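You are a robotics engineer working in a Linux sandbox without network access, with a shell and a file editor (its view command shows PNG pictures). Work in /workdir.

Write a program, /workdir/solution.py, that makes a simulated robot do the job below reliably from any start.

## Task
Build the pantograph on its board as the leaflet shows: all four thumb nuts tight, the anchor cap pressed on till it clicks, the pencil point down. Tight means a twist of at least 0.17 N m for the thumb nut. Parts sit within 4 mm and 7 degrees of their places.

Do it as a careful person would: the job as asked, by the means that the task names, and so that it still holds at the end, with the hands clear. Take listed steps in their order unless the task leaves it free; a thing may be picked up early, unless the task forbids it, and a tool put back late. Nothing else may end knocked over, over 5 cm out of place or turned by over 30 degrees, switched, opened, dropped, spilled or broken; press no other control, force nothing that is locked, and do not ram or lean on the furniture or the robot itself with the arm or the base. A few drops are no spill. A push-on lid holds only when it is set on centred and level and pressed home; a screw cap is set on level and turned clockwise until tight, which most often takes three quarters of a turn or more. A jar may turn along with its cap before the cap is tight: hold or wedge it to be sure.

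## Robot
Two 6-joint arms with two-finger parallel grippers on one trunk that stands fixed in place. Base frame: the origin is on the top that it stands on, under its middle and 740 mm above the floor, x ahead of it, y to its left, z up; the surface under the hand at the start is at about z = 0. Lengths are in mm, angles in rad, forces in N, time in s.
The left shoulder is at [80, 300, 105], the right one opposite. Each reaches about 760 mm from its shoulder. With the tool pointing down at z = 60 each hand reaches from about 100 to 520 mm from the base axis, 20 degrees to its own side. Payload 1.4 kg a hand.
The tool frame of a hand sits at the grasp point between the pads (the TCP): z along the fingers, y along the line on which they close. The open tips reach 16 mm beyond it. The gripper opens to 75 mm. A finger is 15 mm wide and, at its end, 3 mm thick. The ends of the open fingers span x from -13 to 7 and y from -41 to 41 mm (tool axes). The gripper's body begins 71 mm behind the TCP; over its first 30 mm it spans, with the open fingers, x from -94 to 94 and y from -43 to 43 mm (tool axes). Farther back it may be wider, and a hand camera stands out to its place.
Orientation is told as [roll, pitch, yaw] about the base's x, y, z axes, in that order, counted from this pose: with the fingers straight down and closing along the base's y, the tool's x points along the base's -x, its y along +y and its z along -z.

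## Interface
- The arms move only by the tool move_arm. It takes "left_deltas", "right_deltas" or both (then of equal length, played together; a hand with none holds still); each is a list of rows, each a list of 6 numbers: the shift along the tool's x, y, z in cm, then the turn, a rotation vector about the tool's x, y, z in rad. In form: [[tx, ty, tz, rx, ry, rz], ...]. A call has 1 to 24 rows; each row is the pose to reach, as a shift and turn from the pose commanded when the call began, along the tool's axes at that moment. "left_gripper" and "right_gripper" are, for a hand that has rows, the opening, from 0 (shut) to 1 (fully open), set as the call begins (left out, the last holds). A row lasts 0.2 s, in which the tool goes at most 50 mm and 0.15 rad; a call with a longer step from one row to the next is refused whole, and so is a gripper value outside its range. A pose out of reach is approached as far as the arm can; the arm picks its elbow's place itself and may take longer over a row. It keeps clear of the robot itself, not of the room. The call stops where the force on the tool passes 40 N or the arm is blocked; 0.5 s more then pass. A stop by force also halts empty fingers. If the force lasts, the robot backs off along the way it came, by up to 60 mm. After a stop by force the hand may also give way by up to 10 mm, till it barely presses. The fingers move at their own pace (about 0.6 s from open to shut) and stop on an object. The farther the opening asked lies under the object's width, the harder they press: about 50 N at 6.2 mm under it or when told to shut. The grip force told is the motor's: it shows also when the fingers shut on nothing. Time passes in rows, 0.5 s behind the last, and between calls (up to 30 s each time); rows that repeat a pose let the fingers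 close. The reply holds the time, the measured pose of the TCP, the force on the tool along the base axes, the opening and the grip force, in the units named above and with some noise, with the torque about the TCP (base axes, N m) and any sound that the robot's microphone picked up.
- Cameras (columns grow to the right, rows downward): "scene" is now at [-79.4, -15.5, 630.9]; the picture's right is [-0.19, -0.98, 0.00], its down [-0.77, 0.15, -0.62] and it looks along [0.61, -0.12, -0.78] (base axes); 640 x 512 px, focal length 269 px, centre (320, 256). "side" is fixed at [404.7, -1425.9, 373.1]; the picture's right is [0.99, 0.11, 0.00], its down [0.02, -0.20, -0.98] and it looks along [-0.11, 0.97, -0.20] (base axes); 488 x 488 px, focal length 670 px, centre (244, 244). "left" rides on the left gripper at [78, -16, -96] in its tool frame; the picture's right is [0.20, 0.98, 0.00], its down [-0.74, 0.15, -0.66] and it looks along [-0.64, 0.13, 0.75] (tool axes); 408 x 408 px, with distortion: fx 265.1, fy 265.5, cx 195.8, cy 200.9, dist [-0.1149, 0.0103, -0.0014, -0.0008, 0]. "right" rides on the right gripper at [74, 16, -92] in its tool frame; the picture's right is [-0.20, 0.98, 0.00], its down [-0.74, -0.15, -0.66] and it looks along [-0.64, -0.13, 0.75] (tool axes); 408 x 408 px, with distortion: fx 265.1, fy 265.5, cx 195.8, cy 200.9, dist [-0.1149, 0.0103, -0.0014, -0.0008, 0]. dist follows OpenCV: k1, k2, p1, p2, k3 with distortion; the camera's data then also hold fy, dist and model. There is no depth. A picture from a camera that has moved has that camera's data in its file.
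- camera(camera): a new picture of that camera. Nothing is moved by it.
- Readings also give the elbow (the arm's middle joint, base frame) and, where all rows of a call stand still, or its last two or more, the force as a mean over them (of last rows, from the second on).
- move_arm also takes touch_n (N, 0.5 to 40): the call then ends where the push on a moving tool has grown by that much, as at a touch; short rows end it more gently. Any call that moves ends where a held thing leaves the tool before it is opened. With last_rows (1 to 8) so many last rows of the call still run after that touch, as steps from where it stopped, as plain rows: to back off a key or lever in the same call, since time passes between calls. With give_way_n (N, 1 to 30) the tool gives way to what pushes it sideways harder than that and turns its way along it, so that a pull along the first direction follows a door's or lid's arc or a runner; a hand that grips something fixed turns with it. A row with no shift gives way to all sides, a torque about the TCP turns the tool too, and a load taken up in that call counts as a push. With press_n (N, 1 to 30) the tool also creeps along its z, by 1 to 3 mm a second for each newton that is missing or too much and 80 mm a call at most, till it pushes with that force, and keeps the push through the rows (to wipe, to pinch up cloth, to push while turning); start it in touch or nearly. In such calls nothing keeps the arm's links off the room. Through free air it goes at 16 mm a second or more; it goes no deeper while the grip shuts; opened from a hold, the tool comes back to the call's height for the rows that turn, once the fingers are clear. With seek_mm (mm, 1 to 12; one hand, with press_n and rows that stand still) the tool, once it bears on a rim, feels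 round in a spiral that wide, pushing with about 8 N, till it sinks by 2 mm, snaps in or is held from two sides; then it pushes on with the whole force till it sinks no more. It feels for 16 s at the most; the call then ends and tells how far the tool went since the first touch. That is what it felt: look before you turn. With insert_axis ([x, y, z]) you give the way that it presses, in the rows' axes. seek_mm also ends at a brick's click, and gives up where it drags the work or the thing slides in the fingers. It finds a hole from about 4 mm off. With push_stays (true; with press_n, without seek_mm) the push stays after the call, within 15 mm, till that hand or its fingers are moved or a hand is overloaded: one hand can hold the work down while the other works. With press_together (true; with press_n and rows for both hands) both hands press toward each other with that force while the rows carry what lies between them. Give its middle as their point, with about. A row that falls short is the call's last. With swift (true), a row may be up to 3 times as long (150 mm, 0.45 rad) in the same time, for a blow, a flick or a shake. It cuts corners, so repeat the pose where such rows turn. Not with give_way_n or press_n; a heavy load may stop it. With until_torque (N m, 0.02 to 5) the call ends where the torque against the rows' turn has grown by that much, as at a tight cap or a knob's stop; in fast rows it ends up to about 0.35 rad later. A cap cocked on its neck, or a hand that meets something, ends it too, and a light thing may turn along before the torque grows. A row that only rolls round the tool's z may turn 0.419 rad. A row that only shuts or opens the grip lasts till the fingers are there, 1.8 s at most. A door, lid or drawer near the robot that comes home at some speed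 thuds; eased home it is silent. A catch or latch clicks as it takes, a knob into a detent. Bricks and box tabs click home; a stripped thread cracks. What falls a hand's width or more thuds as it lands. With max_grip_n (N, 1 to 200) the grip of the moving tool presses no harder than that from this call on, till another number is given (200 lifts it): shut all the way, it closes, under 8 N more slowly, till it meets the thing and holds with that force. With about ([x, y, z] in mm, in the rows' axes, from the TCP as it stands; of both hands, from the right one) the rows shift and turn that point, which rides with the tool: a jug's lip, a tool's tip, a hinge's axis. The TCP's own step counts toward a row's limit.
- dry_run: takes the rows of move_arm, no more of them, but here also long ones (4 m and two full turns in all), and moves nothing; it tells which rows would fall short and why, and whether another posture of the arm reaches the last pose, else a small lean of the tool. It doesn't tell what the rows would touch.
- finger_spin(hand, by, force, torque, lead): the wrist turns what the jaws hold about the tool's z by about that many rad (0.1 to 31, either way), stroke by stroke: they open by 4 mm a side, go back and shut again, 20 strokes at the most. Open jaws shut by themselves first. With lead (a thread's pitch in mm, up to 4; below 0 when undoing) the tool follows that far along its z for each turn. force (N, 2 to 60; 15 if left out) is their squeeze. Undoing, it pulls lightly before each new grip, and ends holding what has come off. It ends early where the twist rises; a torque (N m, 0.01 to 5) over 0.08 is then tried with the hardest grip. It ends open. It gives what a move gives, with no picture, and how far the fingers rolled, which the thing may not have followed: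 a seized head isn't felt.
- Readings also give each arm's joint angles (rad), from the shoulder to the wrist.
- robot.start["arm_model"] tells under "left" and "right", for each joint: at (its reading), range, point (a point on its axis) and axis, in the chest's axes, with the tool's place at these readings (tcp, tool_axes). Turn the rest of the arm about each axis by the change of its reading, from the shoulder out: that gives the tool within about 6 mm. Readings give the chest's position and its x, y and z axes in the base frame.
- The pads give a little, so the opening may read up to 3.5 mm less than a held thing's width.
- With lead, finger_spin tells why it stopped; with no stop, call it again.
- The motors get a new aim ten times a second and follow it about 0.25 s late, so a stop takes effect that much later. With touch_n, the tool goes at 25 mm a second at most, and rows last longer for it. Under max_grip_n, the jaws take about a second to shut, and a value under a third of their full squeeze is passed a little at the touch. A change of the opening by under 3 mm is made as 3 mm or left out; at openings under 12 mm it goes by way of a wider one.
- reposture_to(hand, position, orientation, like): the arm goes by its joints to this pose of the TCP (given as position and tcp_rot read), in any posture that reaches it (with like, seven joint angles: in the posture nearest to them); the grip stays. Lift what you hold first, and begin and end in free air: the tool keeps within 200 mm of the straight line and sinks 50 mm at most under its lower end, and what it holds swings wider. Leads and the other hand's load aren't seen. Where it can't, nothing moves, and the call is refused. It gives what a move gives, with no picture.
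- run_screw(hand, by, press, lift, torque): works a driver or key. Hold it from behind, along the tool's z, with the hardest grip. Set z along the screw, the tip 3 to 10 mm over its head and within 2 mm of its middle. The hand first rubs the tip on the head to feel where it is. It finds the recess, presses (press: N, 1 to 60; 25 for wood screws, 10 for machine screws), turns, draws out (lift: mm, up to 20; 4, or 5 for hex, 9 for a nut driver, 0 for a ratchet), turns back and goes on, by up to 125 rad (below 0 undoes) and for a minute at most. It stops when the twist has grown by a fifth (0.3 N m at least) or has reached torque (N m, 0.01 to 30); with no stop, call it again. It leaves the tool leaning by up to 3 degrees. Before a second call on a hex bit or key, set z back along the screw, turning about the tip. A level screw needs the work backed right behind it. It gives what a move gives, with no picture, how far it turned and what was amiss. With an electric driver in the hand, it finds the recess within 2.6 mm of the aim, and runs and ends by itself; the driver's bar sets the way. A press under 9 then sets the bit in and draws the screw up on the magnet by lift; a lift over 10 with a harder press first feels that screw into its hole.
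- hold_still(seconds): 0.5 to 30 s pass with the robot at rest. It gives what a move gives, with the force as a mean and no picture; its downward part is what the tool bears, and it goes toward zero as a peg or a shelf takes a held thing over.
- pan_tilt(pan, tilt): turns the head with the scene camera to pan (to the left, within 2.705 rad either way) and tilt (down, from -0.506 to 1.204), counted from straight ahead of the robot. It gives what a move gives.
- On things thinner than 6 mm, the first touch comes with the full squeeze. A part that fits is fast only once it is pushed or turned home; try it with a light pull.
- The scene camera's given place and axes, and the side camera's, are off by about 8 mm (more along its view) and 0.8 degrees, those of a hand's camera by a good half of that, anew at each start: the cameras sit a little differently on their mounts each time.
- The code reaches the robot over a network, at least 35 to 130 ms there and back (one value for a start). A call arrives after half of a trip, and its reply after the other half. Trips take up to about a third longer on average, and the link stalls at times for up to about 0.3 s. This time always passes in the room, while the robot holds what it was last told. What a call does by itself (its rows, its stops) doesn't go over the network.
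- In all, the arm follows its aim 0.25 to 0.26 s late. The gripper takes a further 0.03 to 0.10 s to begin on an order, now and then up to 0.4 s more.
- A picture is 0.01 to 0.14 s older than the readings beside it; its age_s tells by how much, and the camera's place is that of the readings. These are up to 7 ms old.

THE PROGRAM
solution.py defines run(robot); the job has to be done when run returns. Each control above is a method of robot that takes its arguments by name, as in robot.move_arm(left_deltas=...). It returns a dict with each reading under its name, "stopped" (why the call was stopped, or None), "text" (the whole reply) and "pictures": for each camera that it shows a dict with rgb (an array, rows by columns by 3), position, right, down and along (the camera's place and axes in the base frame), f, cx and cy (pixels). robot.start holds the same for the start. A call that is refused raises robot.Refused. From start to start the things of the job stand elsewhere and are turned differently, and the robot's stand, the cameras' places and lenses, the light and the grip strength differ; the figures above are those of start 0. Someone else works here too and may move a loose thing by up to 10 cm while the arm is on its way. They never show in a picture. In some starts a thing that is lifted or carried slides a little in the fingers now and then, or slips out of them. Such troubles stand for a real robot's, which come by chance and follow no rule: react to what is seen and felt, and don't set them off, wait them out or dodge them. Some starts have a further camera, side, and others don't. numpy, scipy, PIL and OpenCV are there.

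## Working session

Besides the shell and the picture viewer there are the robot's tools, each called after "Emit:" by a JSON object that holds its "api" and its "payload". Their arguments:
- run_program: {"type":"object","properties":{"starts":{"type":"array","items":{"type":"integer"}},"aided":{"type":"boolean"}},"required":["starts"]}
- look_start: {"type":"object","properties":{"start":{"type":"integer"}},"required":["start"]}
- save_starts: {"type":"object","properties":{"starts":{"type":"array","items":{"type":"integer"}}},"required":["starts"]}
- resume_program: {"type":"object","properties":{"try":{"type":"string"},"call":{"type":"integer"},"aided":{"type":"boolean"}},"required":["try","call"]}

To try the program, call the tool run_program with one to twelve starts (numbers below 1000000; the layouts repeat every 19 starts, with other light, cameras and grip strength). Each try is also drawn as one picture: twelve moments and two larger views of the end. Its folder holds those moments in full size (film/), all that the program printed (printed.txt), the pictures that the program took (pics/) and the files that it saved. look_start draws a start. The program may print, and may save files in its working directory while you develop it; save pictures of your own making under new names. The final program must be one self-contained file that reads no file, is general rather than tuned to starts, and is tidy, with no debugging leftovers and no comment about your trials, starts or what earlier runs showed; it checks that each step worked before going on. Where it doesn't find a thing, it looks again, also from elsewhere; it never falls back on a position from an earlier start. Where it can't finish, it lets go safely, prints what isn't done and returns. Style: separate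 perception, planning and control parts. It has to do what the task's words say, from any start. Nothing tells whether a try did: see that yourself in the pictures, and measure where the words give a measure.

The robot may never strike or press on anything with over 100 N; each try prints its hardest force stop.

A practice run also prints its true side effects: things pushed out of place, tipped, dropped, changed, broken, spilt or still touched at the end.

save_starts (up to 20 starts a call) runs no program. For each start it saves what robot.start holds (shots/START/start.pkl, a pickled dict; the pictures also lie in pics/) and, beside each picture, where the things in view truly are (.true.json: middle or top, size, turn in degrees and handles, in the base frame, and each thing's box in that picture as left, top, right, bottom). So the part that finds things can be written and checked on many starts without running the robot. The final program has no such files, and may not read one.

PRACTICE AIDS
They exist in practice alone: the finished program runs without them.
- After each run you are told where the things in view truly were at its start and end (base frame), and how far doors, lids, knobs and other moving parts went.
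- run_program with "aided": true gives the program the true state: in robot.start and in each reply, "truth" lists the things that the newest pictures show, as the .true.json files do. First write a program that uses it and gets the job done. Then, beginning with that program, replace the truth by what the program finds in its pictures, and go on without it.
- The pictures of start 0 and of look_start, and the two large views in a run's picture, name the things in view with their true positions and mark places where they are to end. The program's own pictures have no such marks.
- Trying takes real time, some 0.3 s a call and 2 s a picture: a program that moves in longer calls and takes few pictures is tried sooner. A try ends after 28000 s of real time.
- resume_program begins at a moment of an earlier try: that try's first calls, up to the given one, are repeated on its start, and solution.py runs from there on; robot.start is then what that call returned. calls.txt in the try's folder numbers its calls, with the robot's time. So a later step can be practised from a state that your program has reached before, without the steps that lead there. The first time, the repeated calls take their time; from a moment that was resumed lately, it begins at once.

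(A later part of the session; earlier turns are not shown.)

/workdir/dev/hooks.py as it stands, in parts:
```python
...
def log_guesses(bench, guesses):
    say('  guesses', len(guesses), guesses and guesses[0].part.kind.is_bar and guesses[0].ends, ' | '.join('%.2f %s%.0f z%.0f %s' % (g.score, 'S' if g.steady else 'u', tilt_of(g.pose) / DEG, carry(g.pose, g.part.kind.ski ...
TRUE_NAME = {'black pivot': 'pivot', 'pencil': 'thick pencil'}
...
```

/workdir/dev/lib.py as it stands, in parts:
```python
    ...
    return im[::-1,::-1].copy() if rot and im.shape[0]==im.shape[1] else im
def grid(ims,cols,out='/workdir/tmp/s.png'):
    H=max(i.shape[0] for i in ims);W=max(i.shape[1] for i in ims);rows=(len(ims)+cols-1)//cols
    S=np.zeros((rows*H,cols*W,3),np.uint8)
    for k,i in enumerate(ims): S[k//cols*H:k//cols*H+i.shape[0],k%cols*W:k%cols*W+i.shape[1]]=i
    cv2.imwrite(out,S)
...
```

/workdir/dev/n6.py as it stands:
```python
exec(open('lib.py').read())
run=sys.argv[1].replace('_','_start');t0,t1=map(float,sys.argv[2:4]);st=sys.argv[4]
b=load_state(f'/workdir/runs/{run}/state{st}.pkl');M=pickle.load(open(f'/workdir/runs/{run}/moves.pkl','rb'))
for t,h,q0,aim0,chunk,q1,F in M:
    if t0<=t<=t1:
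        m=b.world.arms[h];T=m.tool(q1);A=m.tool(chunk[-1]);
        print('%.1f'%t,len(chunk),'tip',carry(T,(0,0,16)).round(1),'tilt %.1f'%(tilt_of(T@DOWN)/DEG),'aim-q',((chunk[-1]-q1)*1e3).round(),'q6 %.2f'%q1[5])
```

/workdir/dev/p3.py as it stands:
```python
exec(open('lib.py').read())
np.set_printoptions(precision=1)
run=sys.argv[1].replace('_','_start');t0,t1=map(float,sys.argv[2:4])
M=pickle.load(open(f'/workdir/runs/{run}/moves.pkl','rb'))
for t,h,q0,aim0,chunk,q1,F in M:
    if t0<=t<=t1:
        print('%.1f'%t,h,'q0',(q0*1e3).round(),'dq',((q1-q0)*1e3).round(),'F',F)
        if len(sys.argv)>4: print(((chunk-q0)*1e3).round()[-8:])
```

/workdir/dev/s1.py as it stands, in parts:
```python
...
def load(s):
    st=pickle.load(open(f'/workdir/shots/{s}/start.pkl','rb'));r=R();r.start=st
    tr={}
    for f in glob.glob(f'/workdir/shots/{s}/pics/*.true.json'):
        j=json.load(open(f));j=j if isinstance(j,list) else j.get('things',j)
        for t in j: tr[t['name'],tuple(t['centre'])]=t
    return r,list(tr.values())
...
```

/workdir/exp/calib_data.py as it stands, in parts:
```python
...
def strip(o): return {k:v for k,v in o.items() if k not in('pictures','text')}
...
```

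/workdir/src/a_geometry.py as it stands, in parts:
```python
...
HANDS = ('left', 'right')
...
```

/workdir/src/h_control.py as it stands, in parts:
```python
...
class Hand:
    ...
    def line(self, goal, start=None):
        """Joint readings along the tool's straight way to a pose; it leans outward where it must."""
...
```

```bash
cd /workdir/dev; cat > p4.py <<'E'
exec(open('lib.py').read())
from PIL import Image,ImageDraw
# trail of each joint after longer moves, over time
runs=sys.argv[1:];Wd=1500;H=130;im=np.full((H*len(runs)*2,Wd,3),255,np.uint8);row=0
for run in runs:
  M=pickle.load(open(f"/workdir/runs/{run.replace('_','_start')}/moves.pkl",'rb'));T=M[-1][0]
  for hand in HANDS:
    y0=row*H+H//2;row+=1;cv2.line(im,(0,y0),(Wd,y0),(200,200,200));cv2.putText(im,run+' '+hand+' T%.0f'%T,(3,y0-50),0,.45,(0,0,0));cv2.line(im,(0,y0+H//2),(Wd,y0+H//2),(0,0,0))
    for t,h,q0,aim0,chunk,q1,F in M:
        if h!=hand: continue
        x=int(t/T*(Wd-10))
        if chunk[:,2].min()<-.7: cv2.putText(im,'%.2f'%chunk[:,2].min(),(x,y0+55),0,.3,(0,0,0))
        if len(chunk)<5: continue
        for j,c in ((1,(255,0,0)),(2,(0,0,255)),(0,(0,160,0))):
            if abs(chunk[-4,j]-chunk[-5,j])>.003 and np.abs(chunk[-2]-chunk[-3]).max()<1e-9: cv2.circle(im,(x,int(y0-np.clip((q1[j]-chunk[-1,j])*2e3,-62,62))),2,c,-1)
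cv2.imwrite('/workdir/tmp/s.png',im)
E
python p4.py 032_17 032_0 032_3 032_1 032_5 && echo ok
```

```text
ok
```

View /workdir/tmp/s.png

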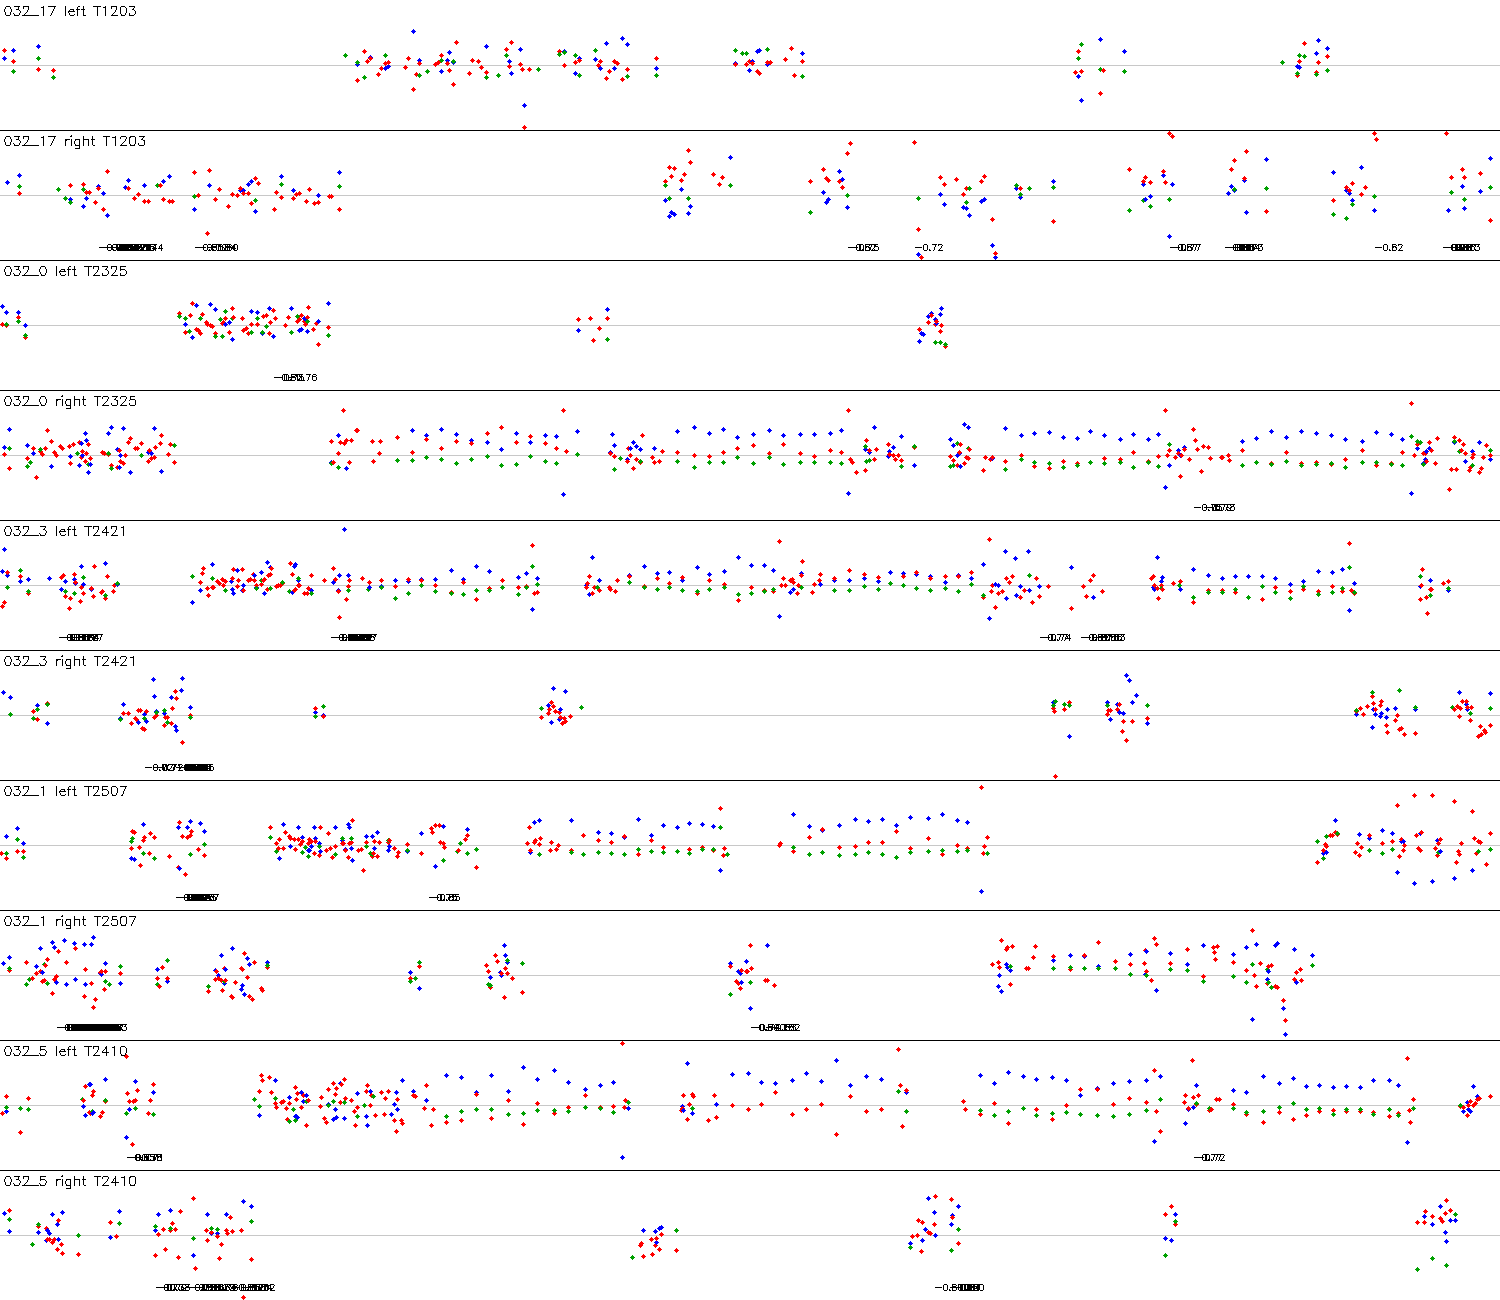

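```bash
cd /workdir/dev; python p3.py 032_17 735 762; python n6.py 032_17 735 762 410;  ./lg 032_17 760 890 'look|line' 200 | head -40
```

```text
735.1 right q0 [ 821.  724. -547. -492.  -28.  -57.] dq [ 1. -3.  2. -1.  1.  4.] F [-0.1 -1.3  0.5 -0.  -0.   0. ]
738.0 right q0 [ 822.  721. -545. -492.  -27.  -53.] dq [  -1.   13. -131.  132.    1.    1.] F [-0.1 -1.5 -0.6 -0.  -0.   0. ]
741.3 right q0 [ 821.  733. -676. -360.  -25.  -53.] dq [ 450. -654. 1089. -386.   13.   92.] F [ 0.2 -1.   6.3  0.1 -0.  -0. ]
744.2 right q0 [1271.   80.  412. -746.  -13.   39.] dq [  4. -23.  32. -35.  -1.  -0.] F [ 0.  -3.4 19.  -0.  -0.  -0. ]
745.5 right q0 [1275.   57.  444. -781.  -14.   39.] dq [-2. -2.  2. -4.  3. -0.] F [ 0.6 -0.3 20.  -0.1 -0.   0. ]
746.9 right q0 [1273.   56.  446. -785.  -11.   39.] dq [  2.  -6.   7. -10.  -3.  -0.] F [ 0.1 -1.4 19.1 -0.  -0.   0. ]
748.3 right q0 [1276.   50.  453. -795.  -13.   39.] dq [-1.  0.  0. -2.  2.  1.] F [ 1.  -1.6 18.7 -0.   0.  -0. ]
749.6 right q0 [1275.   50.  453. -797.  -11.   39.] dq [-1. -0.  1. -3. -0. -1.] F [-0.2 -2.9 18.  -0.  -0.  -0. ]
751.0 right q0 [1274.   50.  454. -800.  -11.   38.] dq [ 1.  1. -1.  0. -0. -1.] F [-0.2 -1.4 19.4 -0.  -0.  -0. ]
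752.4 right q0 [1275.   51.  453. -800.  -12.   38.] dq [ 0. -1. -1.  0. -0. -0.] F [ 0.  -1.4 17.6 -0.   0.  -0. ]
756.6 right q0 [1275.   51.  452. -799.  -12.   37.] dq [  1.  54. -49.  33.  -2.  -1.] F [-1.5 -5.3 24.4  0.   0.  -0. ]
757.6 right q0 [1277.  105.  403. -767.  -13.   36.] dq [-2. 13.  9. -5. -7.  2.] F [ 2.2  1.3 -1.2  0.1 -0.1  0. ]
759.5 right q0 [1275.  118.  412. -772.  -21.   38.] dq [ -1. -53. -51. 116.  -2.  -1.] F [ 0.3 -0.1 -0.5  0.  -0.  -0. ]
735.1 3 tip [391.1  48.7  58.4] tilt 18.2 aim-q [-1.  3. -2.  1. -1. -4.] q6 -0.05
738.0 12 tip [388.1  45.4  85.2] tilt 17.4 aim-q [  0.   9. -26.   3.  -1.  -0.] q6 -0.05
741.3 13 tip [152.  -10.9  42.2] tilt 14.4 aim-q [ 2. 30. 17. 45.  7. -0.] q6 0.04
744.2 10 tip [151.  -10.6  41. ] tilt 15.8 aim-q [  2.  75.  52. -16.  11.  -1.] q6 0.04
745.5 4 tip [151.2 -10.   41.2] tilt 16.1 aim-q [ 2. 68. 56. -9.  7. -1.] q6 0.04
746.9 4 tip [151.1  -9.5  41.1] tilt 16.5 aim-q [-1. 73. 49.  1.  9. -1.] q6 0.04
748.3 4 tip [151.1  -9.   41.1] tilt 16.6 aim-q [ 0. 73. 48.  3.  7. -2.] q6 0.04
749.6 4 tip [151.5  -8.7  41. ] tilt 16.7 aim-q [ 1. 73. 47.  6.  7. -1.] q6 0.04
751.0 4 tip [151.4  -8.3  41. ] tilt 16.7 aim-q [-1. 72. 48.  6.  7. -1.] q6 0.04
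752.4 4 tip [151.3  -8.1  41.3] tilt 16.8 aim-q [-1. 72. 49.  6.  7. -0.] q6 0.04
756.6 18 tip [152.5  -4.   37.7] tilt 14.6 aim-q [ -1. 101.  49. -33.   2.   1.] q6 0.04
757.6 2 tip [153.8  -6.9  31.5] tilt 13.7 aim-q [  2. -13.  -9.   5.   7.  -2.] q6 0.04
759.5 7 tip [150.7 -16.9  58.3] tilt 13.1 aim-q [ 0. -0. -9. -3.  2.  2.] q6 0.04
 762.5 c499 guesses 12 False 0.86 u84 z-1 [((0.77), 0.94)] | 0.85 S90 z-1 [((0.66), 0.91)] | 0.80 S90 z-1 [((0.58), 0.91)] | 0.80 u102 z-2 [((0.66), 0.94)]
 768.6 c501 guesses 12 False 0.82 S89 z-1 [((0.66), 0.91), ((0.66), 0.82)] | 0.81 u82 z-1 [((0.77), 0.94), ((0.6), 0.91)] | 0.80 S89 z-2 [((0.58), 0.91), ((0.63), 0.82)] | 0.78 S89 z-2 [((0.54), 0.91)
 768.6 c501 ADOPTED thumb nut true-est [ 0.5 -0.1] low -5.0/0.0 tilt 87/90
 768.6 c501 PLAN thumb nut cost 16.0 take 3.6 direct inf right relay grip [ 8.9 0. 17.66] lean 54 q [ 1.09 -0.29 0.99 -1.26 0.28 0.44] [ 0.85 0.39 0.49 -0.41 0.43 -0.71]
 787.9 c513 before grip true-est [1. 3.3] low -5.0/0.5 tilt 87/90
 790.4 c515 gripped 22.4 50.0
 790.4 c515 in hand [ -0.34 -1.05 0.77 -14.47 1.28 -4.32]
 792.7 c517 grip check [ 0.13 0.2 -0.35 16.6 -5. 11.53] true-est [1.6 2.1] low 12.0/17.3 tilt 86/89
 801.2 c521 grip check [-0.02 0.2 -0.19 10.57 -8.06 7.2 ] true-est [ 3. -0.6] low 34.0/39.9 tilt 20/17
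 816.2 c529 set down true-est [ 1.8 -2. ] low 30.0/35.9 tilt 31/14
 820.2 c531 CHECKPOINT 531 cpu 96
 823.8 c533 guesses 12 False 0.72 S90 z6 [((0.41), 0.9)] | 0.65 S90 z6 [((0.45), 0.72)] | 0.61 S90 z6 [((0.43), 0.66)] | 0.57 S90 z6 [((0.62), 0.4)]
 831.2 c535 guesses 12 False 0.72 S90 z2 [((0.62), 0.4), ((0.74), 0.89)] | 0.66 u76 z2 [((0.58), 0.4), ((0.77), 0.89)] | 0.60 S90 z7 [((0.41), 0.9), ((0.29), 0.54)] | 0.56 S90 z4 [((0.45), 0.72), ((0.
 831.2 c535 ADOPTED thumb nut true-est [ 0.4 -0.8] low -2.0/6.0 tilt 86/90
 831.2 c535 PLAN thumb nut cost 24.9 take 2.9 direct inf left relay grip [-9.53 0. -1.43] lean -120 q [-1.43 0.54 -0.05 -0.74 -0.48 -1.04] [-1.24 0.02 0.69 -1.19 -0.18 -0.32]
 881.5 c555 before grip true-est [-0.6 -3.8] low -5.0/6.0 tilt 89/90
 884.0 c557 gripped 0.0 37.5
 885.3 c558 SETBACK the thumb nut on the left pivot the grip has missed
```

```bash
cd /workdir/dev; ./lg 032_5 2290 2420 'zzz' 190 | cut -d' ' -f1- | head -70; python p3.py 032_5 2340 2365
```

```text
2293.1 c1244 look 1244 r: pivot_board 61 q0.90 d0.6/2
2293.1 c1244 guesses 12 False 1.02 S0 z18 [((0.97), 0.94)] | 0.96 u5 z21 [((0.98), 0.94)] | 0.96 u5 z21 [((0.98), 0.94)] | 0.95 S90 z18 [((0.89), 0.9)]
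2299.1 c1246 look 1246 r: pivot_board 58 q0.86 d0.7/2
2299.1 c1246 guesses 12 False 1.02 S0 z18 [((0.97), 0.94), ((0.97), 0.95)] | 0.96 u0 z18 [((0.98), 0.94), ((0.97), 0.95)] | 0.96 u1 z18 [((0.98), 0.94), ((0.97), 0.95)] | 0.96 u0 z18 [((0.97
2299.1 c1246 ADOPTED anchor cap true-est [ 0.3 -0.2] low 18.0/18.0 tilt 0/0
2299.1 c1246 PLAN anchor cap cost 6.3 take 0.3 direct 9.2 right relay grip [ 0. 0. 19.5] lean -0 q [ 0.34 0.22 0.35 -0.59 0.02 -0.04] [ 1.43 0.47 0.06 -0.56 0.03 0.18]
2303.8 c1248 look 1248 r: anchor_cap 31 q0.97 d0.1/19; pivot_board 67 q0.97 d0.6/2; anchor_cap 31 q0.97 d0.2/18
2306.0 c1250 look 1250 r: pivot_board 52 q0.98 d0.8/2; anchor_cap 31 q0.87 d0.1/13
2316.9 c1258 look 1258 r: pivot_board 37 q0.97 d0.6/1; anchor_cap 30 q0.75 d0.1/13
2325.9 c1265 look 1265 r: pivot_board 37 q0.97 d0.6/1; anchor_cap 22 q0.73 d0.1/1
2325.9 c1265 before grip true-est [ 0.2 -0.1] low 18.0/18.1 tilt 0/0
2328.3 c1267 gripped 16.6 60.0
2328.3 c1267 in hand [ 0.61 4.67 -2.14 -0.26 5.2 -9.85]
2330.3 c1269 look 1269 r: pivot_board 54 q0.98 d0.5/1; anchor_cap 12 q0.92 d0.2/1
2330.3 c1269 grip check [-0.1 -0.01 0.02 -0.03 1.14 -0.09] true-est [ 0.8 -0.3] low 32.0/32.2 tilt 1/1
2337.1 c1272 look 1272 r: board 24 q0.88 d0.9/2; anchor_cap 13 q0.93 d0.2/2
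2337.1 c1272 grip check [-0.04 -0. 0.11 -0.09 1.29 0.04] true-est [0.7 0.9] low 22.0/22.3 tilt 1/0
2343.2 c1276 set down true-est [1. 1.4] low 0.0/0.1 tilt 2/2
2346.2 c1278 CHECKPOINT 1278 cpu 130
2361.1 c1283 look 1283 l: 
2361.1 c1283 guesses 12 False 0.99 S0 z-1 [((0.97), 0.88)] | 0.97 u17 z-1 [((0.98), 0.95)] | 0.96 u13 z-0 [((0.98), 0.95)] | 0.95 u1 z1 [((0.98), 0.92)]
2367.2 c1285 look 1285 l: board 16 q0.94 d1.0/2
2367.2 c1285 guesses 12 False 1.00 S0 z-2 [((0.97), 0.88), ((0.97), 0.94)] | 0.96 u0 z-1 [((0.98), 0.95), ((0.97), 0.96)] | 0.96 u1 z-1 [((0.98), 0.95), ((0.97), 0.96)] | 0.95 u0 z-2 [((0.98
2367.2 c1285 ADOPTED anchor cap true-est [1. 0.4] low 0.0/0.0 tilt 0/0
2367.2 c1285 PLAN anchor cap cost 0.7 take 0.3 direct 0.7 left final grip [ 0. 0. 19.5] lean -0 q [-1.34 0.24 0.39 -0.61 -0.03 -0.05] [-0.07 0.18 0.33 -0.47 -0.02 0. ]
2372.6 c1287 look 1287 l: anchor_cap 30 q0.97 d0.5/17; board 40 q0.98 d0.2/0; anchor_cap 31 q0.97 d0.5/119
2375.0 c1289 look 1289 l: board 43 q0.98 d0.5/1; anchor_cap 30 q0.97 d0.1/14
2377.4 c1291 look 1291 l: board 23 q0.96 d0.3/1; anchor_cap 30 q0.80 d0.1/6
2378.7 c1293 look 1293 l: board 14 q0.83 d0.4/1; anchor_cap 30 q0.86 d0.3/5
2378.7 c1293 before grip true-est [1.1 0.7] low 0.0/-0.1 tilt 0/0
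2381.2 c1295 gripped 16.8 60.5
2381.2 c1295 in hand [0.14 0.45 0.55 1.56 3.43 0.49]
2383.3 c1297 look 1297 l: board 44 q0.98 d0.8/2; anchor_cap 13 q0.93 d0.2/2
2383.3 c1297 grip check [-0.13 -0.05 -0.04 -0.38 0.67 0.34] true-est [1.3 0.6] low 18.0/17.3 tilt 0/0
2390.1 c1300 look 1300 l: board 67 q0.97 d0.6/2; bar_board 35 q0.92 d1.3/4; plain_long_bar 76 q0.84 d0.2/1; short_bar 33 q0.97 d0.2/0; thumb_nut 52 q0.60 d0.1/0; anchor_cap 11 q0.92 d0.3/3
2390.1 c1300 grip check [-0.13 0.01 0.09 0.04 1.47 0.11] true-est [0.7 0.3] low 65.0/65.2 tilt 0/1
2392.1 c1302 look 1302 l: board 55 q0.98 d0.3/1; bar_board 30 q0.94 d0.2/0; plain_long_bar 73 q0.83 d0.0/1; short_bar 31 q0.97 d0.0/1; thumb_nut 51 q0.80 d0.1/0
2392.1 c1302 line up [ 1. 0.61 1.24 0.32 -12.75 -0.06]
2393.9 c1304 look 1304 l: board 56 q0.96 d0.1/0; bar_board 29 q0.91 d0.1/0; plain_long_bar 72 q0.84 d0.1/1; short_bar 31 q0.97 d0.0/0; thumb_nut 51 q0.84 d0.1/0
2393.9 c1304 line up [ 0.8 0.17 1.15 -1.49 -11.48 -0.06]
2395.4 c1306 look 1306 l: board 54 q0.96 d0.5/1; bar_board 30 q0.94 d0.3/1; plain_long_bar 73 q0.81 d0.1/1; short_bar 31 q0.97 d0.0/0; thumb_nut 51 q0.80 d0.0/0
2395.4 c1306 line up [ 0.12 0.39 0.2 2.13 -9.7 -0.11]
2397.0 c1308 look 1308 l: board 54 q0.98 d0.3/1; bar_board 30 q0.91 d0.1/0; plain_long_bar 73 q0.82 d0.0/1; short_bar 31 q0.97 d0.0/0; thumb_nut 51 q0.84 d0.1/0
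2397.0 c1308 line up [-0.03 0.16 0.25 1.28 -8.28 -0.11]
2399.0 c1310 look 1310 l: board 39 q0.98 d0.4/1; bar_board 26 q0.92 d0.2/1; plain_long_bar 61 q0.84 d0.1/1; short_bar 29 q0.93 d0.0/0; thumb_nut 51 q0.88 d0.0/0
2399.0 c1310 sunk [-1.3 0.04 1.29 -0.94 38.34 -0. ] true-est [0.8 0.5] low 39.0/38.8 tilt 2/2
2401.0 c1311 press 6 [0.7, 0.3, 3.2] 
2402.4 c1312 press 11 [0.0, -0.3, 7.6] 
2403.8 c1313 press 16 [1.4, -0.4, 13.3] 
2405.3 c1314 press 21 [-0.7, -0.4, 19.5] : snap
2409.6 c1318 look 1318 l: board 76 q0.95 d0.5/1; bar_board 30 q0.93 d0.6/1; plain_long_bar 71 q0.88 d0.2/2; short_bar 33 q0.97 d0.3/0; thumb_nut 51 q0.69 d0.1/0; anchor_cap 38 q0.97 d0.9/5
2409.6 c1318 SEATED anchor cap [-0.59 0.09 -0.42 3.6 -2.59 -0. ] true-est [0.4 0.5] low 37.0/37.4 tilt 0/0
2409.6 c1318 CHECKPOINT 1318 cpu 135
2409.6 c1318 DONE the anchor cap 0
2409.6 c1318 CHECKPOINT 1318 cpu 135
2340.5 right q0 [1420.  464.   84. -584.   39.  181.] dq [-6. -4.  7. -4. 20. -0.] F [-0.3  2.   1.2  0.  -0.  -0. ]
2341.7 right q0 [1415.  461.   91. -588.   59.  181.] dq [ -2. -17.   2.  -2.   3.  -1.] F [-0.7  0.   1.5 -0.1  0.  -0.1]
2343.2 right q0 [1413.  444.   93. -590.   62.  179.] dq [-2. 13.  2. -4.  2.  2.] F [ 0.4  0.4  2.9 -0.1  0.  -0. ]
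2344.2 right q0 [1411.  457.   95. -594.   65.  181.] dq [-3. -1.  0.  1.  0.  1.] F [-0.5 -1.4  0.7 -0.  -0.1 -0.1]
2346.2 right q0 [1408.  457.   95. -594.   65.  182.] dq [ -9. -27. -61.  99.  -1.   6.] F [ 0.2  1.8 -0.8 -0.  -0.  -0. ]
2350.5 right q0 [1399.  430.   34. -495.   64.  188.] dq [-1773.   -98.   -79.   202.   -49.   -88.] F [-0.1  0.4 -3.2 -0.  -0.1  0.1]
2354.1 right q0 [-374.  332.  -45. -293.   15.  100.] dq [-1256.  -103.   -37.   129.   -24.   -69.] F [-0.5  0.2 -1.3 -0.   0.  -0. ]
2357.7 left q0 [1646.  242. -109. -112.   11.  -35.] dq [-1692.   -85.   252.  -163.   -40.   154.] F [ 5.3  0.   1.6  0.1  0.1 -0.1]
2361.1 left q0 [ -47.  157.  143. -276.  -29.  120.] dq [-1259.   -66.   183.  -115.   -16.   108.] F [ 0.4 -0.5 -0.1  0.   0.1  0. ]
```

```bash
cd /workdir/dev; ./lg 032_5 2410 2600 'look' 170 | head -50; ./lg 032_5 2410 2600 'zzz' 170 | grep look | tail -12
```

```text
2420.9 c1322 guesses 11 False 0.88 u1 z4 [((0.93), 0.83)] | 0.61 u65 z27 [((0.56), 0.66)] | 0.60 S90 z41 [((0.49), 0.59)] | 0.59 u98 z33 [((0.58), 0.59)]
2429.6 c1325 guesses 11 False 0.88 u1 z4 [((0.93), 0.83), ((0.94), 0.83)] | 0.25 S90 z39 [((0.49), 0.59), ((0.11), -0.44)] | 0.21 u66 z23 [((0.56), 0.66), ((0.07), -0.44)
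2429.6 c1325 ADOPTED pencil true-est [-0.1 -0.7] low 4.0/3.9 tilt 1/1
2429.6 c1325 PLAN pencil cost 1.8 take 0.9 direct 1.8 right final grip [-2.49 0. 77. ] lean -12 q [ 0.2 0.46 -0.16 -0.51 -0.02 -0.28] [ 0.89 0.45 -0.22 -0.46 0. -0.09]
2446.4 c1338 before grip true-est [-2. 1.3] low 4.0/3.3 tilt 1/1
2448.8 c1340 gripped 9.4 59.7
2448.8 c1340 in hand [-0.01 0.9 0.76 6.02 14.5 -9.87]
2452.2 c1342 grip check [ 4.22 -0.42 -0.17 -5.88 -60.02 27.25] true-est [-2.2 0.2] low 43.0/42.5 tilt 1/2
2457.6 c1345 grip check [ 0.57 0.15 -0.08 2.24 -11.6 -6.56] true-est [-3.2 -1.3] low 79.0/76.5 tilt 2/1
2459.6 c1347 line up [-5.17 2.89 5.09 -3.05 -6.53 -0.03]
2461.2 c1348 line up [-4.68 3.63 5.87 -0.11 -5.85 -0.06]
2462.6 c1349 line up [-2.46 5.62 5.99 2.2 -7.21 -0.06]
2464.1 c1351 line up [ -2.13 4.49 2.73 4.82 -11.23 0.06]
2465.7 c1352 line up [-6.17 0.42 4.01 -8.84 3.18 0. ]
2467.1 c1353 line up [-4.08 2.76 5.91 -3.65 -0.4 -0.06]
2468.5 c1355 line up [-1.26 4.21 5.37 -2.73 -6.77 -0.04]
2470.2 c1356 line up [-2.65 2.95 2.33 2.1 -9.37 0.07]
2471.6 c1357 line up [ 0.82 2.71 5.79 -2.83 -13.76 -0.06]
2473.0 c1359 line up [ -2.36 -0.92 6.82 -12.48 1.02 -0.1 ]
2474.7 c1360 line up [-0.8 2.78 1.76 6.55 -9.63 0.08]
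2476.1 c1361 line up [ 1.02 1.25 7.16 -3.69 -8.33 -0.12]
2477.6 c1363 line up [ 0.57 2.59 2.87 9.88 -12.96 0.05]
2479.2 c1364 line up [-3.01 -2.31 3.96 -8.97 -3.22 0.01]
2480.6 c1365 line up [ -0.84 1.32 6.92 -3.25 -10.79 -0.11]
2482.1 c1367 line up [-0.73 1.96 6.8 -6.15 -6.39 -0.1 ]
2483.7 c1368 line up [-1.02 4.16 4.35 6.37 -8.54 -0. ]
2485.1 c1369 line up [-0.4 3.7 5.77 -1.79 -9.33 -0.06]
2486.6 c1371 line up [-1.7 2.96 5.18 -2.93 0.71 -0.04]
2488.3 c1372 line up [-0.6 2.5 6.44 -6.24 -0.9 -0.08]
2489.8 c1373 line up [ -1.26 2.74 3.27 8.49 -10.22 0.03]
2491.2 c1375 line up [ -0.71 0.13 4. -0.42 -11.15 0.02]
2492.8 c1377 line up [ -0.19 0.49 5.53 -3.94 -11.98 -0.04]
2494.4 c1378 line up [-1.78 0.79 5.48 -8.26 -7.85 -0.04]
2495.8 c1379 line up [ -0.81 1.78 6.41 -12.08 -10.69 -0.09]
2497.3 c1381 line up [-1.98 3.22 5.45 -6.14 -1.62 -0.04]
2498.9 c1382 line up [-2.68 3.31 6.05 -8.08 3.87 -0.07]
2500.3 c1383 line up [-2.07 4.4 3.23 5.96 -7.45 0.03]
2501.8 c1385 line up [ -0.18 -1.3 3.98 -15.37 -16.2 0.05]
2503.4 c1387 line up [ -0.59 -1.24 5.36 -17.28 -13.76 -0.04]
2505.0 c1388 line up [-2.99 2.19 5.78 -4.36 -3.6 -0.06]
2506.3 c1389 line up [-3.74 2.9 1.6 -1.46 -0.66 0.08]
2507.7 c1390 SETBACK the pencil in its socket the pencil could not be lined up
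2510.2 c1391 in recovery no place to set the pencil down
2459.6 c1347 look 1347 r: pivot_board 20 q0.86 d1.0/2; board 120 q0.85 d0.8/2
2464.1 c1351 look 1351 r: pivot_board 21 q0.82 d1.3/3; board 123 q0.93 d0.9/2
2468.5 c1355 look 1355 r: pivot_board 22 q0.79 d1.0/2; board 126 q0.91 d0.5/2
2473.0 c1359 look 1359 r: board 145 q0.95 d0.8/1; !pivot_board 27 q0.32 d0.3/1; !pivot_board 27 q0.32 d0.3/1; !pivot_board 27 q0.42 d0.7/21
2477.6 c1363 look 1363 r: board 144 q0.90 d0.4/1; !pivot_board 31 q0.28 d0.3/1; !pivot_board 31 q0.28 d0.3/1; !pivot_board 29 q0.52 d4.4/25
2482.1 c1367 look 1367 r: board 133 q0.85 d1.2/2; pivot_board 40 q0.55 d1.5/5; pivot_board 40 q0.55 d1.5/5; !pivot_board 39 q0.54 d4.1/31
2486.6 c1371 look 1371 r: board 112 q0.81 d0.7/2; pivot_board 41 q0.79 d1.2/4; thumb_nut 45 q0.71 d0.7/2
2491.2 c1375 look 1375 r: board 108 q0.84 d0.7/1; pivot_board 43 q0.88 d0.8/2; thumb_nut 47 q0.68 d0.2/6
2492.8 c1377 look 1377 r: board 93 q0.85 d0.6/1; pivot_board 42 q0.92 d0.5/1; !thumb_nut 43 q0.53 d0.2/6
2497.3 c1381 look 1381 r: board 83 q0.91 d0.5/1; pivot_board 40 q0.91 d0.3/0; short_bar 29 q0.97 d0.1/0; socket_bar 92 q0.90 d0.1/1; thumb_nut 51 q0.63 d0.1/1
2501.8 c1385 look 1385 r: board 83 q0.96 d0.4/1; pivot_board 44 q0.94 d0.5/2; short_bar 24 q0.96 d0.1/0; socket_bar 92 q0.90 d0.2/1; thumb_nut 51 q0.67 d0.3/1
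2503.4 c1387 look 1387 r: board 83 q0.97 d0.4/1; pivot_board 44 q0.89 d0.2/1; short_bar 22 q0.96 d0.0/0; socket_bar 92 q0.86 d0.1/1; thumb_nut 51 q0.73 d0.0/0
```

```bash
cd /workdir/dev; grep -n "SETBACK" ../runs/032_start0/log.txt ../runs/032_start3/log.txt ../runs/032_start12/log.txt ../runs/032_start5/log.txt ../runs/032_start1/log.txt | cut -c9-200
```

```text
032_start0/log.txt:441: 952.1 c541 SETBACK the thumb nut on the top pivot the thumb nut is no longer where it was
032_start0/log.txt:715:1838.0 c993 SETBACK the thumb nut on the tracer pivot the thumb nut is no longer where it was
032_start3/log.txt:656:1628.2 c905 SETBACK the thumb nut on the tracer pivot no way to take the thumb nut to its place
032_start3/log.txt:662:1645.6 c913 SETBACK the thumb nut on the tracer pivot no way to take the thumb nut to its place
032_start3/log.txt:668:1664.6 c921 SETBACK the thumb nut on the tracer pivot no way to take the thumb nut to its place
032_start3/log.txt:681:1727.1 c949 SETBACK the thumb nut on the tracer pivot the grip has missed
032_start12/log.txt:599:1365.1 c807 SETBACK the thumb nut on the right pivot no way to take the thumb nut to its place
032_start12/log.txt:606:1384.2 c815 SETBACK the thumb nut on the right pivot no way to take the thumb nut to its place
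032_start12/log.txt:612:1399.3 c821 SETBACK the thumb nut on the right pivot no way to take the thumb nut to its place
032_start12/log.txt:618:1412.0 c827 SETBACK the thumb nut on the right pivot no way to take the thumb nut to its place
032_start12/log.txt:624:1431.9 c835 SETBACK the thumb nut on the right pivot no way to take the thumb nut to its place
032_start12/log.txt:630:1451.9 c843 SETBACK the thumb nut on the right pivot no way to take the thumb nut to its place
032_start5/log.txt:951:2507.7 c1390 SETBACK the pencil in its socket the pencil could not be lined up
032_start1/log.txt:92: 154.6 c91 SETBACK the pivot in the left pocket the black pivot does not go in
032_start1/log.txt:397: 780.1 c446 SETBACK the thumb nut on the left pivot the thumb nut is not in its place
032_start1/log.txt:736:1934.3 c1041 SETBACK the thumb nut on the right pivot a thumb nut is not tight
032_start1/log.txt:756:2037.8 c1096 SETBACK the thumb nut on the right pivot the grip has missed
032_start1/log.txt:903:2354.7 c1282 SETBACK the thumb nut on the tracer pivot a thumb nut is not tight
032_start1/log.txt:927:2383.7 c1306 SETBACK the thumb nut on the tracer pivot a thumb nut is not tight
032_start1/log.txt:951:2414.2 c1331 SETBACK the thumb nut on the tracer pivot a thumb nut is not tight
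032_start1/log.txt:975:2449.8 c1359 SETBACK the thumb nut on the tracer pivot a thumb nut is not tight
032_start1/log.txt:999:2481.1 c1383 SETBACK the thumb nut on the tracer pivot a thumb nut is not tight
032_start1/log.txt:1004:2497.9 c1395 SETBACK the thumb nut on the tracer pivot the grip has missed
```

```bash
cd /workdir/dev; ./lg 032_0 925 975 'zzz' 250; ./lg 032_0 1815 1860 'zzz' 250;
```

```text
 930.2 c535 look 535 l: board 59 q0.98 d1.3/3; pivot_board 64 q0.87 d0.4/1; short_bar 11 q0.92 d0.2/1
 930.2 c535 guesses 12 False 0.86 S180 z19 [((0.66), 0.85), ((0.8), 0.88)] | 0.83 S1 z16 [((0.6), 0.88), ((0.72), 0.9)] | 0.81 u5 z16 [((0.68), 0.9), ((0.74), 0.92)] | 0.81 u5 z15 [((0.66), 0.91), ((0.74), 0.92)]
 930.2 c535 ADOPTED thumb nut true-est [-1.9 2.1] low 18.0/18.0 tilt 0/180
 930.2 c535 found thumb nut 0.00 False
 930.2 c535 PLAN thumb nut cost 27.4 take 3.0 direct inf right relay grip [-7.05 0. -4.56] lean -144 q [-0.35 0.3 0.57 -0.33 0.27 -0.41] [ 1.38 -0.1 0.82 -1.39 0.15 0.14]
 952.1 c541 look 541 r: thumb_nut 38 q0.76 d1.5/27; pivot_board 58 q0.95 d0.5/2; board 41 q0.98 d0.8/1; !thumb_nut 43 q0.01 d0.1/1; !thumb_nut 43 q0.01 d0.1/1; !thumb_nut 39 q0.07 d6.0/1
 952.1 c541 SETBACK the thumb nut on the top pivot the thumb nut is no longer where it was
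 959.2 c545 look 545 r: board 61 q0.98 d0.7/2; pivot_board 66 q0.91 d0.2/1; !socket_bar 34 q0.54 d0.2/4
 959.2 c545 guesses 12 False 0.89 S0 z18 [((0.73), 0.92)] | 0.84 u3 z21 [((0.73), 0.94)] | 0.84 u3 z19 [((0.74), 0.93)] | 0.83 S180 z18 [((0.67), 0.88)]
 968.7 c548 look 548 r: pivot_board 45 q0.86 d0.9/2
 968.7 c548 guesses 12 False 0.88 S0 z17 [((0.73), 0.92), ((0.74), 0.9)] | 0.86 S180 z20 [((0.67), 0.88), ((0.74), 0.89)] | 0.83 u3 z16 [((0.73), 0.94), ((0.75), 0.9)] | 0.83 u4 z16 [((0.74), 0.93), ((0.75), 0.9)]
 968.7 c548 ADOPTED thumb nut true-est [0.7 0.3] low 18.0/18.0 tilt 0/0
 968.7 c548 found thumb nut 0.78 (([ 427.38, -325.29, 0. ]), (0.0))
 968.7 c548 PLAN thumb nut cost 3.0 take 1.3 direct 3.0 right final grip [ 0. 0. 19.] lean -0 q [-0.18 -0.4 0.91 -0.55 0.02 -1.15] [ 0.79 0.41 -0.02 -0.44 0.03 1.27]
1815.8 c981 STOPPED right joints allow a turn about the tool's z of: [3.316, -0.873]
1815.8 c981 twist 14 of 195 0.035 True T [-0.07, 0.15, -0.05] F [0.4, -0.2, -0.1] 23.8
1818.2 c983 PROBE Tz 0.35 lag -42 turned -2.1
1819.2 c985 look 985 r: board 89 q0.99 d0.4/1; short_bar 9 q0.90 d0.1/0; socket_bar 87 q0.80 d0.4/2; short_bar 19 q0.95 d0.0/0; thumb_nut 36 q0.70 d0.0/0; thumb_nut 52 q0.79 d0.2/3
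1819.2 c985 nut [ 0.19 0.6 -2.18 12.7 -0.49 -0. ] true-est [ 0.3 -0.8] low 45.0/43.2 tilt 0/1
1821.6 c986 DONE the thumb nut on the right pivot 0
1821.6 c986 CHECKPOINT 986 cpu 125
1825.2 c988 look 988 r: pivot_board 44 q0.93 d0.4/1; board 27 q0.96 d0.5/1
1825.2 c988 guesses 12 False 1.00 S0 z0 [((0.92), 0.95)] | 0.96 u3 z3 [((0.97), 0.95)] | 0.96 u4 z3 [((0.97), 0.95)] | 0.95 u1 z5 [((0.97), 0.94)]
1831.2 c990 look 990 r: pivot_board 28 q0.93 d0.4/1
1831.2 c990 guesses 12 False 0.96 S0 z0 [((0.92), 0.95), ((0.79), 0.95)] | 0.93 u0 z0 [((0.95), 0.95), ((0.87), 0.95)] | 0.93 u1 z0 [((0.97), 0.94), ((0.85), 0.95)] | 0.92 u1 z0 [((0.97), 0.95), ((0.82), 0.95)]
1831.2 c990 ADOPTED thumb nut true-est [ 0.7 -0.9] low 0.0/0.1 tilt 0/0
1831.2 c990 PLAN thumb nut cost 4.6 take 3.0 direct 4.6 right final grip [ 0. 0. 19.] lean -0 q [-0.07 0.58 -0.09 -0.54 0.02 -0.16] [ 1.14 0.09 0.38 -0.52 0.03 1.18]
1838.0 c993 look 993 r: thumb_nut 44 q0.82 d0.4/185; pivot_board 39 q0.93 d0.6/2; !thumb_nut 43 q0.00 d0.0/0; !thumb_nut 43 q0.00 d0.0/0; !thumb_nut 43 q0.00 d0.0/0
1838.0 c993 SETBACK the thumb nut on the tracer pivot the thumb nut is no longer where it was
1847.5 c998 look 998 r: pivot_board 33 q0.97 d0.3/1
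1847.5 c998 guesses 12 False 0.98 S0 z0 [((0.89), 0.95)] | 0.91 u5 z1 [((0.87), 0.95)] | 0.91 u4 z2 [((0.87), 0.95)] | 0.91 u5 z1 [((0.87), 0.95)]
1853.7 c1000 look 1000 r: pivot_board 41 q0.95 d0.2/1; board 26 q0.96 d0.3/1
1853.7 c1000 guesses 12 False 0.94 S0 z-0 [((0.89), 0.95), ((0.78), 0.9)] | 0.88 u3 z-1 [((0.87), 0.95), ((0.81), 0.9)] | 0.87 u5 z-1 [((0.87), 0.95), ((0.76), 0.9)] | 0.87 u6 z-1 [((0.85), 0.95), ((0.76), 0.9)]
1853.7 c1000 ADOPTED thumb nut true-est [0.5 0.8] low 0.0/0.0 tilt 0/0
1853.7 c1000 PLAN thumb nut cost 2.5 take 0.9 direct 2.5 right final grip [ 0. 0. 19.] lean -0 q [-0.17 0.75 -0.36 -0.43 0.02 -0.36] [ 1.14 0.09 0.38 -0.52 0.03 1.18]
```

```bash
cd /workdir/runs; grep -h -B1 "ADOPTED thumb\|ADOPTED anchor" 032_*/log.txt 031_*/log.txt 030_*/log.txt 2>/dev/null | sed 's/np.float64//g; s/\[((//g' | python3 -c "
import sys,re
L=[l for l in sys.stdin if l.strip()!='--']
for a,b in zip(L,L[1:]):
    if 'ADOPTED' in b and 'guesses' in a:
        g=re.findall(r'(\d\.\d\d) ([Su]\d+) z(-?\d+)',a)
        print(re.sub(r'\s+',' ',b)[:-1].replace('ADOPTED ','').replace('true-est',''),'|',' '.join('%s:%s/%s'%x for x in g))
"
```

```text
 527.7 c336 thumb nut  [1.4 0.5] low 18.0/18.1 tilt 0/0 | 0.92:S0/18 0.87:u2/18 0.87:u3/18 0.87:u1/18
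 930.2 c535 thumb nut  [-1.9 2.1] low 18.0/18.0 tilt 0/180 | 0.86:S180/19 0.83:S1/16 0.81:u5/16 0.81:u5/15
 968.7 c548 thumb nut  [0.7 0.3] low 18.0/18.0 tilt 0/0 | 0.88:S0/17 0.86:S180/20 0.83:u3/16 0.83:u4/16
1343.1 c739 thumb nut  [1. 0.8] low 0.0/0.0 tilt 180/180 | 0.92:S180/1 0.89:S0/-3 0.84:u6/-6 0.82:u4/-5
1407.3 c770 thumb nut  [-1.4 0.2] low -5.0/-0.1 tilt 90/90 | 0.98:S91/-2 0.97:S91/-2 0.94:S91/-2 0.90:u94/-3
1488.4 c805 thumb nut  [-1.6 -0.1] low 0.0/0.0 tilt 0/0 | 0.97:S0/-1 0.90:u4/-2 0.90:u4/-2 0.90:u3/-2
1831.2 c990 thumb nut  [ 0.7 -0.9] low 0.0/0.1 tilt 0/0 | 0.96:S0/0 0.93:u0/0 0.93:u1/0 0.92:u1/0
1853.7 c1000 thumb nut  [0.5 0.8] low 0.0/0.0 tilt 0/0 | 0.94:S0/-0 0.88:u3/-1 0.87:u5/-1 0.87:u6/-1
2216.9 c1187 anchor cap  [ 0.7 -0.2] low 18.0/18.0 tilt 0/0 | 1.00:S0/18 0.94:u1/18 0.94:u0/18 0.94:u0/18
 698.3 c402 thumb nut  [1.8 3.7] low 18.0/24.0 tilt 0/0 | 0.88:S0/20 0.88:S0/18 0.85:S180/21 0.84:u8/16
 792.0 c452 thumb nut  [ 1.1 -0.7] low 42.0/48.7 tilt 16/167 | 0.81:u159/46 0.80:u19/44 0.80:u24/43 0.78:u24/43
 859.9 c483 thumb nut  [0.2 0.9] low 0.0/0.0 tilt 0/0 | 0.87:S0/-1 0.87:S180/2 0.86:u7/-2 0.86:u6/-2
1235.6 c667 thumb nut  [ 0.1 -0.6] low 18.0/18.0 tilt 0/0 | 0.88:S0/18 0.85:S180/21 0.83:u3/18 0.83:u3/17
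1675.0 c898 thumb nut  [ 0.5 -1. ] low 18.0/18.0 tilt 0/0 | 0.87:S0/17 0.84:S180/20 0.82:u3/16 0.81:u5/16
2127.0 c1144 thumb nut  [-1.4 -0.6] low -5.0/-0.0 tilt 90/90 | 0.88:S90/2 0.86:S90/-0 0.85:S90/1 0.84:u89/2
2223.1 c1187 thumb nut  [-28.4 20.8] low 45.0/40.7 tilt 0/9 | 0.80:u10/39 0.79:S0/38 0.79:u9/39 0.79:u11/39
 555.1 c357 thumb nut  [ 0.1 -0.4] low 18.0/18.1 tilt 0/0 | 1.00:S0/18 0.94:u1/18 0.94:u1/19 0.94:u2/18
 943.3 c571 thumb nut  [ 0.1 -0. ] low 18.0/18.1 tilt 0/0 | 0.94:S0/18 0.91:u1/19 0.90:u1/18 0.90:u1/19
1365.1 c807 thumb nut  [-1.1 -0.9] low -5.0/-0.0 tilt 90/90 | 0.81:S90/-1 0.76:S90/-1 0.74:S90/-1 0.74:u78/-2
1384.2 c815 thumb nut  [-1.2 0.1] low -5.0/-0.1 tilt 90/90 | 0.87:S90/-1 0.80:S90/-1 0.79:S90/-1 0.73:S90/-1
1399.3 c821 thumb nut  [-1.5 0. ] low -6.0/0.9 tilt 53/52 | 0.90:u48/1 0.89:u49/2 0.88:u51/-0 0.87:u49/1
1412.0 c827 thumb nut  [-1.8 0.7] low -6.0/-0.5 tilt 53/55 | 0.91:u54/0 0.90:u53/-0 0.90:u54/-0 0.87:u43/1
1431.9 c835 thumb nut  [-0.5 -1. ] low -5.0/-0.1 tilt 90/90 | 0.86:S90/-1 0.81:S90/-1 0.78:S90/-1 0.75:u100/-1
1451.9 c843 thumb nut  [-2.5 0.6] low -5.0/-0.0 tilt 90/90 | 0.87:S90/-1 0.85:S90/-1 0.82:u97/-1 0.75:u84/-1
 660.3 c418 thumb nut  [ 0.2 -0.6] low 18.0/18.1 tilt 0/0 | 0.94:S0/19 0.89:u2/19 0.89:u2/19 0.89:u3/19
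 768.6 c501 thumb nut  [ 0.5 -0.1] low -5.0/0.0 tilt 87/90 | 0.82:S89/-1 0.81:u82/-1 0.80:S89/-2 0.78:S89/-2
 831.2 c535 thumb nut  [ 0.4 -0.8] low -2.0/6.0 tilt 86/90 | 0.72:S90/2 0.66:u76/2 0.60:S90/7 0.56:S90/4
 919.2 c569 thumb nut  [ 0.1 -0.3] low 18.0/18.0 tilt 0/0 | 0.95:S0/17 0.90:u1/17 0.90:u1/17 0.90:u1/17
1042.7 c656 thumb nut  [8.5 0.2] low 20.0/28.9 tilt 0/150 | 0.56:u154/30 0.39:S90/36 0.35:u156/40 0.34:u5/39
1082.5 c678 thumb nut  [0.1 0.4] low 0.0/0.1 tilt 0/0 | 1.01:S0/0 0.95:u1/1 0.95:u2/0 0.95:u2/0
1189.1 c758 thumb nut  [1.2 0.1] low 20.0/33.2 tilt 0/9 | 0.66:u2/33 0.65:u1/33 0.64:u1/33 0.62:u2/33
 519.3 c326 thumb nut  [ 0.3 -0. ] low 18.0/18.0 tilt 0/0 | 0.95:S0/18 0.90:u1/18 0.89:u0/18 0.89:u1/18
 886.3 c511 thumb nut  [-0.6 -0.4] low 18.0/18.1 tilt 0/0 | 0.92:S0/18 0.87:u1/18 0.86:u2/18 0.85:u1/18
 924.4 c534 thumb nut  [0.7 1.5] low 0.0/0.2 tilt 0/0 | 0.89:S0/-1 0.83:u2/-1 0.83:u3/-1 0.83:u2/-1
1281.8 c718 thumb nut  [-0.6 -1.2] low 18.0/18.1 tilt 0/0 | 0.90:S0/18 0.87:u4/17 0.86:u3/17 0.86:u1/18
1628.2 c905 thumb nut  [0.1 3.1] low -6.0/-0.2 tilt 52/52 | 0.93:u49/0 0.91:u50/0 0.90:u49/0 0.90:u54/-0
1645.6 c913 thumb nut  [-0.3 3.1] low -6.0/-0.5 tilt 52/53 | 0.93:u53/-0 0.92:u53/-0 0.92:u53/-0 0.78:u127/-0
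1664.6 c921 thumb nut  [0. 2.1] low -6.0/0.1 tilt 52/54 | 0.94:u51/1 0.92:u51/1 0.92:u52/0 0.91:u56/-0
1683.7 c929 thumb nut  [-0.3 2.4] low -6.0/-0.5 tilt 52/55 | 0.89:u54/-0 0.89:u53/-0 0.76:u126/-0 0.74:S90/-1
1771.2 c962 thumb nut  [ 0.3 -0.5] low 0.0/0.1 tilt 0/0 | 1.01:S0/-0 0.95:u2/-0 0.95:u2/-0 0.95:u2/-0
1845.7 c997 thumb nut  [1.7 0.4] low 0.0/0.0 tilt 0/0 | 1.00:S0/-0 0.94:u2/-0 0.94:u1/-0 0.94:u2/-0
2216.0 c1180 anchor cap  [ 0.5 -0.8] low 0.0/0.0 tilt 0/0 | 0.88:S0/1 0.85:u1/1 0.85:u1/1 0.85:u1/1
2282.4 c1216 anchor cap  [ 0.9 -0.8] low 0.0/0.0 tilt 0/0 | 1.01:S0/-0 0.97:u1/1 0.96:u1/-0 0.96:u1/-0
 633.9 c391 thumb nut  [-0.2 -1.6] low 18.0/18.1 tilt 0/0 | 0.95:S0/18 0.92:u2/18 0.92:u2/17 0.92:u3/17
1029.6 c589 thumb nut  [ 0.4 -0.2] low 18.0/18.1 tilt 0/0 | 0.88:S0/18 0.85:u6/18 0.85:u4/18 0.85:u4/17
1075.5 c618 thumb nut  [-0.1 -0.1] low 0.0/0.1 tilt 0/0 | 0.97:S0/-0 0.91:u2/-0 0.91:u3/-1 0.91:u1/-0
1483.0 c832 thumb nut  [ 0.5 -0.5] low 18.0/18.1 tilt 0/0 | 0.96:S0/18 0.91:u1/18 0.91:u1/18 0.91:u1/18
1891.1 c1040 thumb nut  [0.4 0.4] low 18.0/18.1 tilt 0/0 | 0.96:S0/18 0.91:u3/18 0.91:u3/18 0.91:u2/18
2299.1 c1246 anchor cap  [ 0.3 -0.2] low 18.0/18.0 tilt 0/0 | 1.02:S0/18 0.96:u0/18 0.96:u1/18 0.96:u0/18
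2367.2 c1285 anchor cap  [1. 0.4] low 0.0/0.0 tilt 0/0 | 1.00:S0/-2 0.96:u0/-1 0.96:u1/-1 0.95:u0/-2
 612.8 c356 thumb nut  [0.5 0.3] low 18.0/18.1 tilt 0/0 | 0.96:S0/18 0.93:u1/18 0.93:u2/18 0.92:u1/18
```

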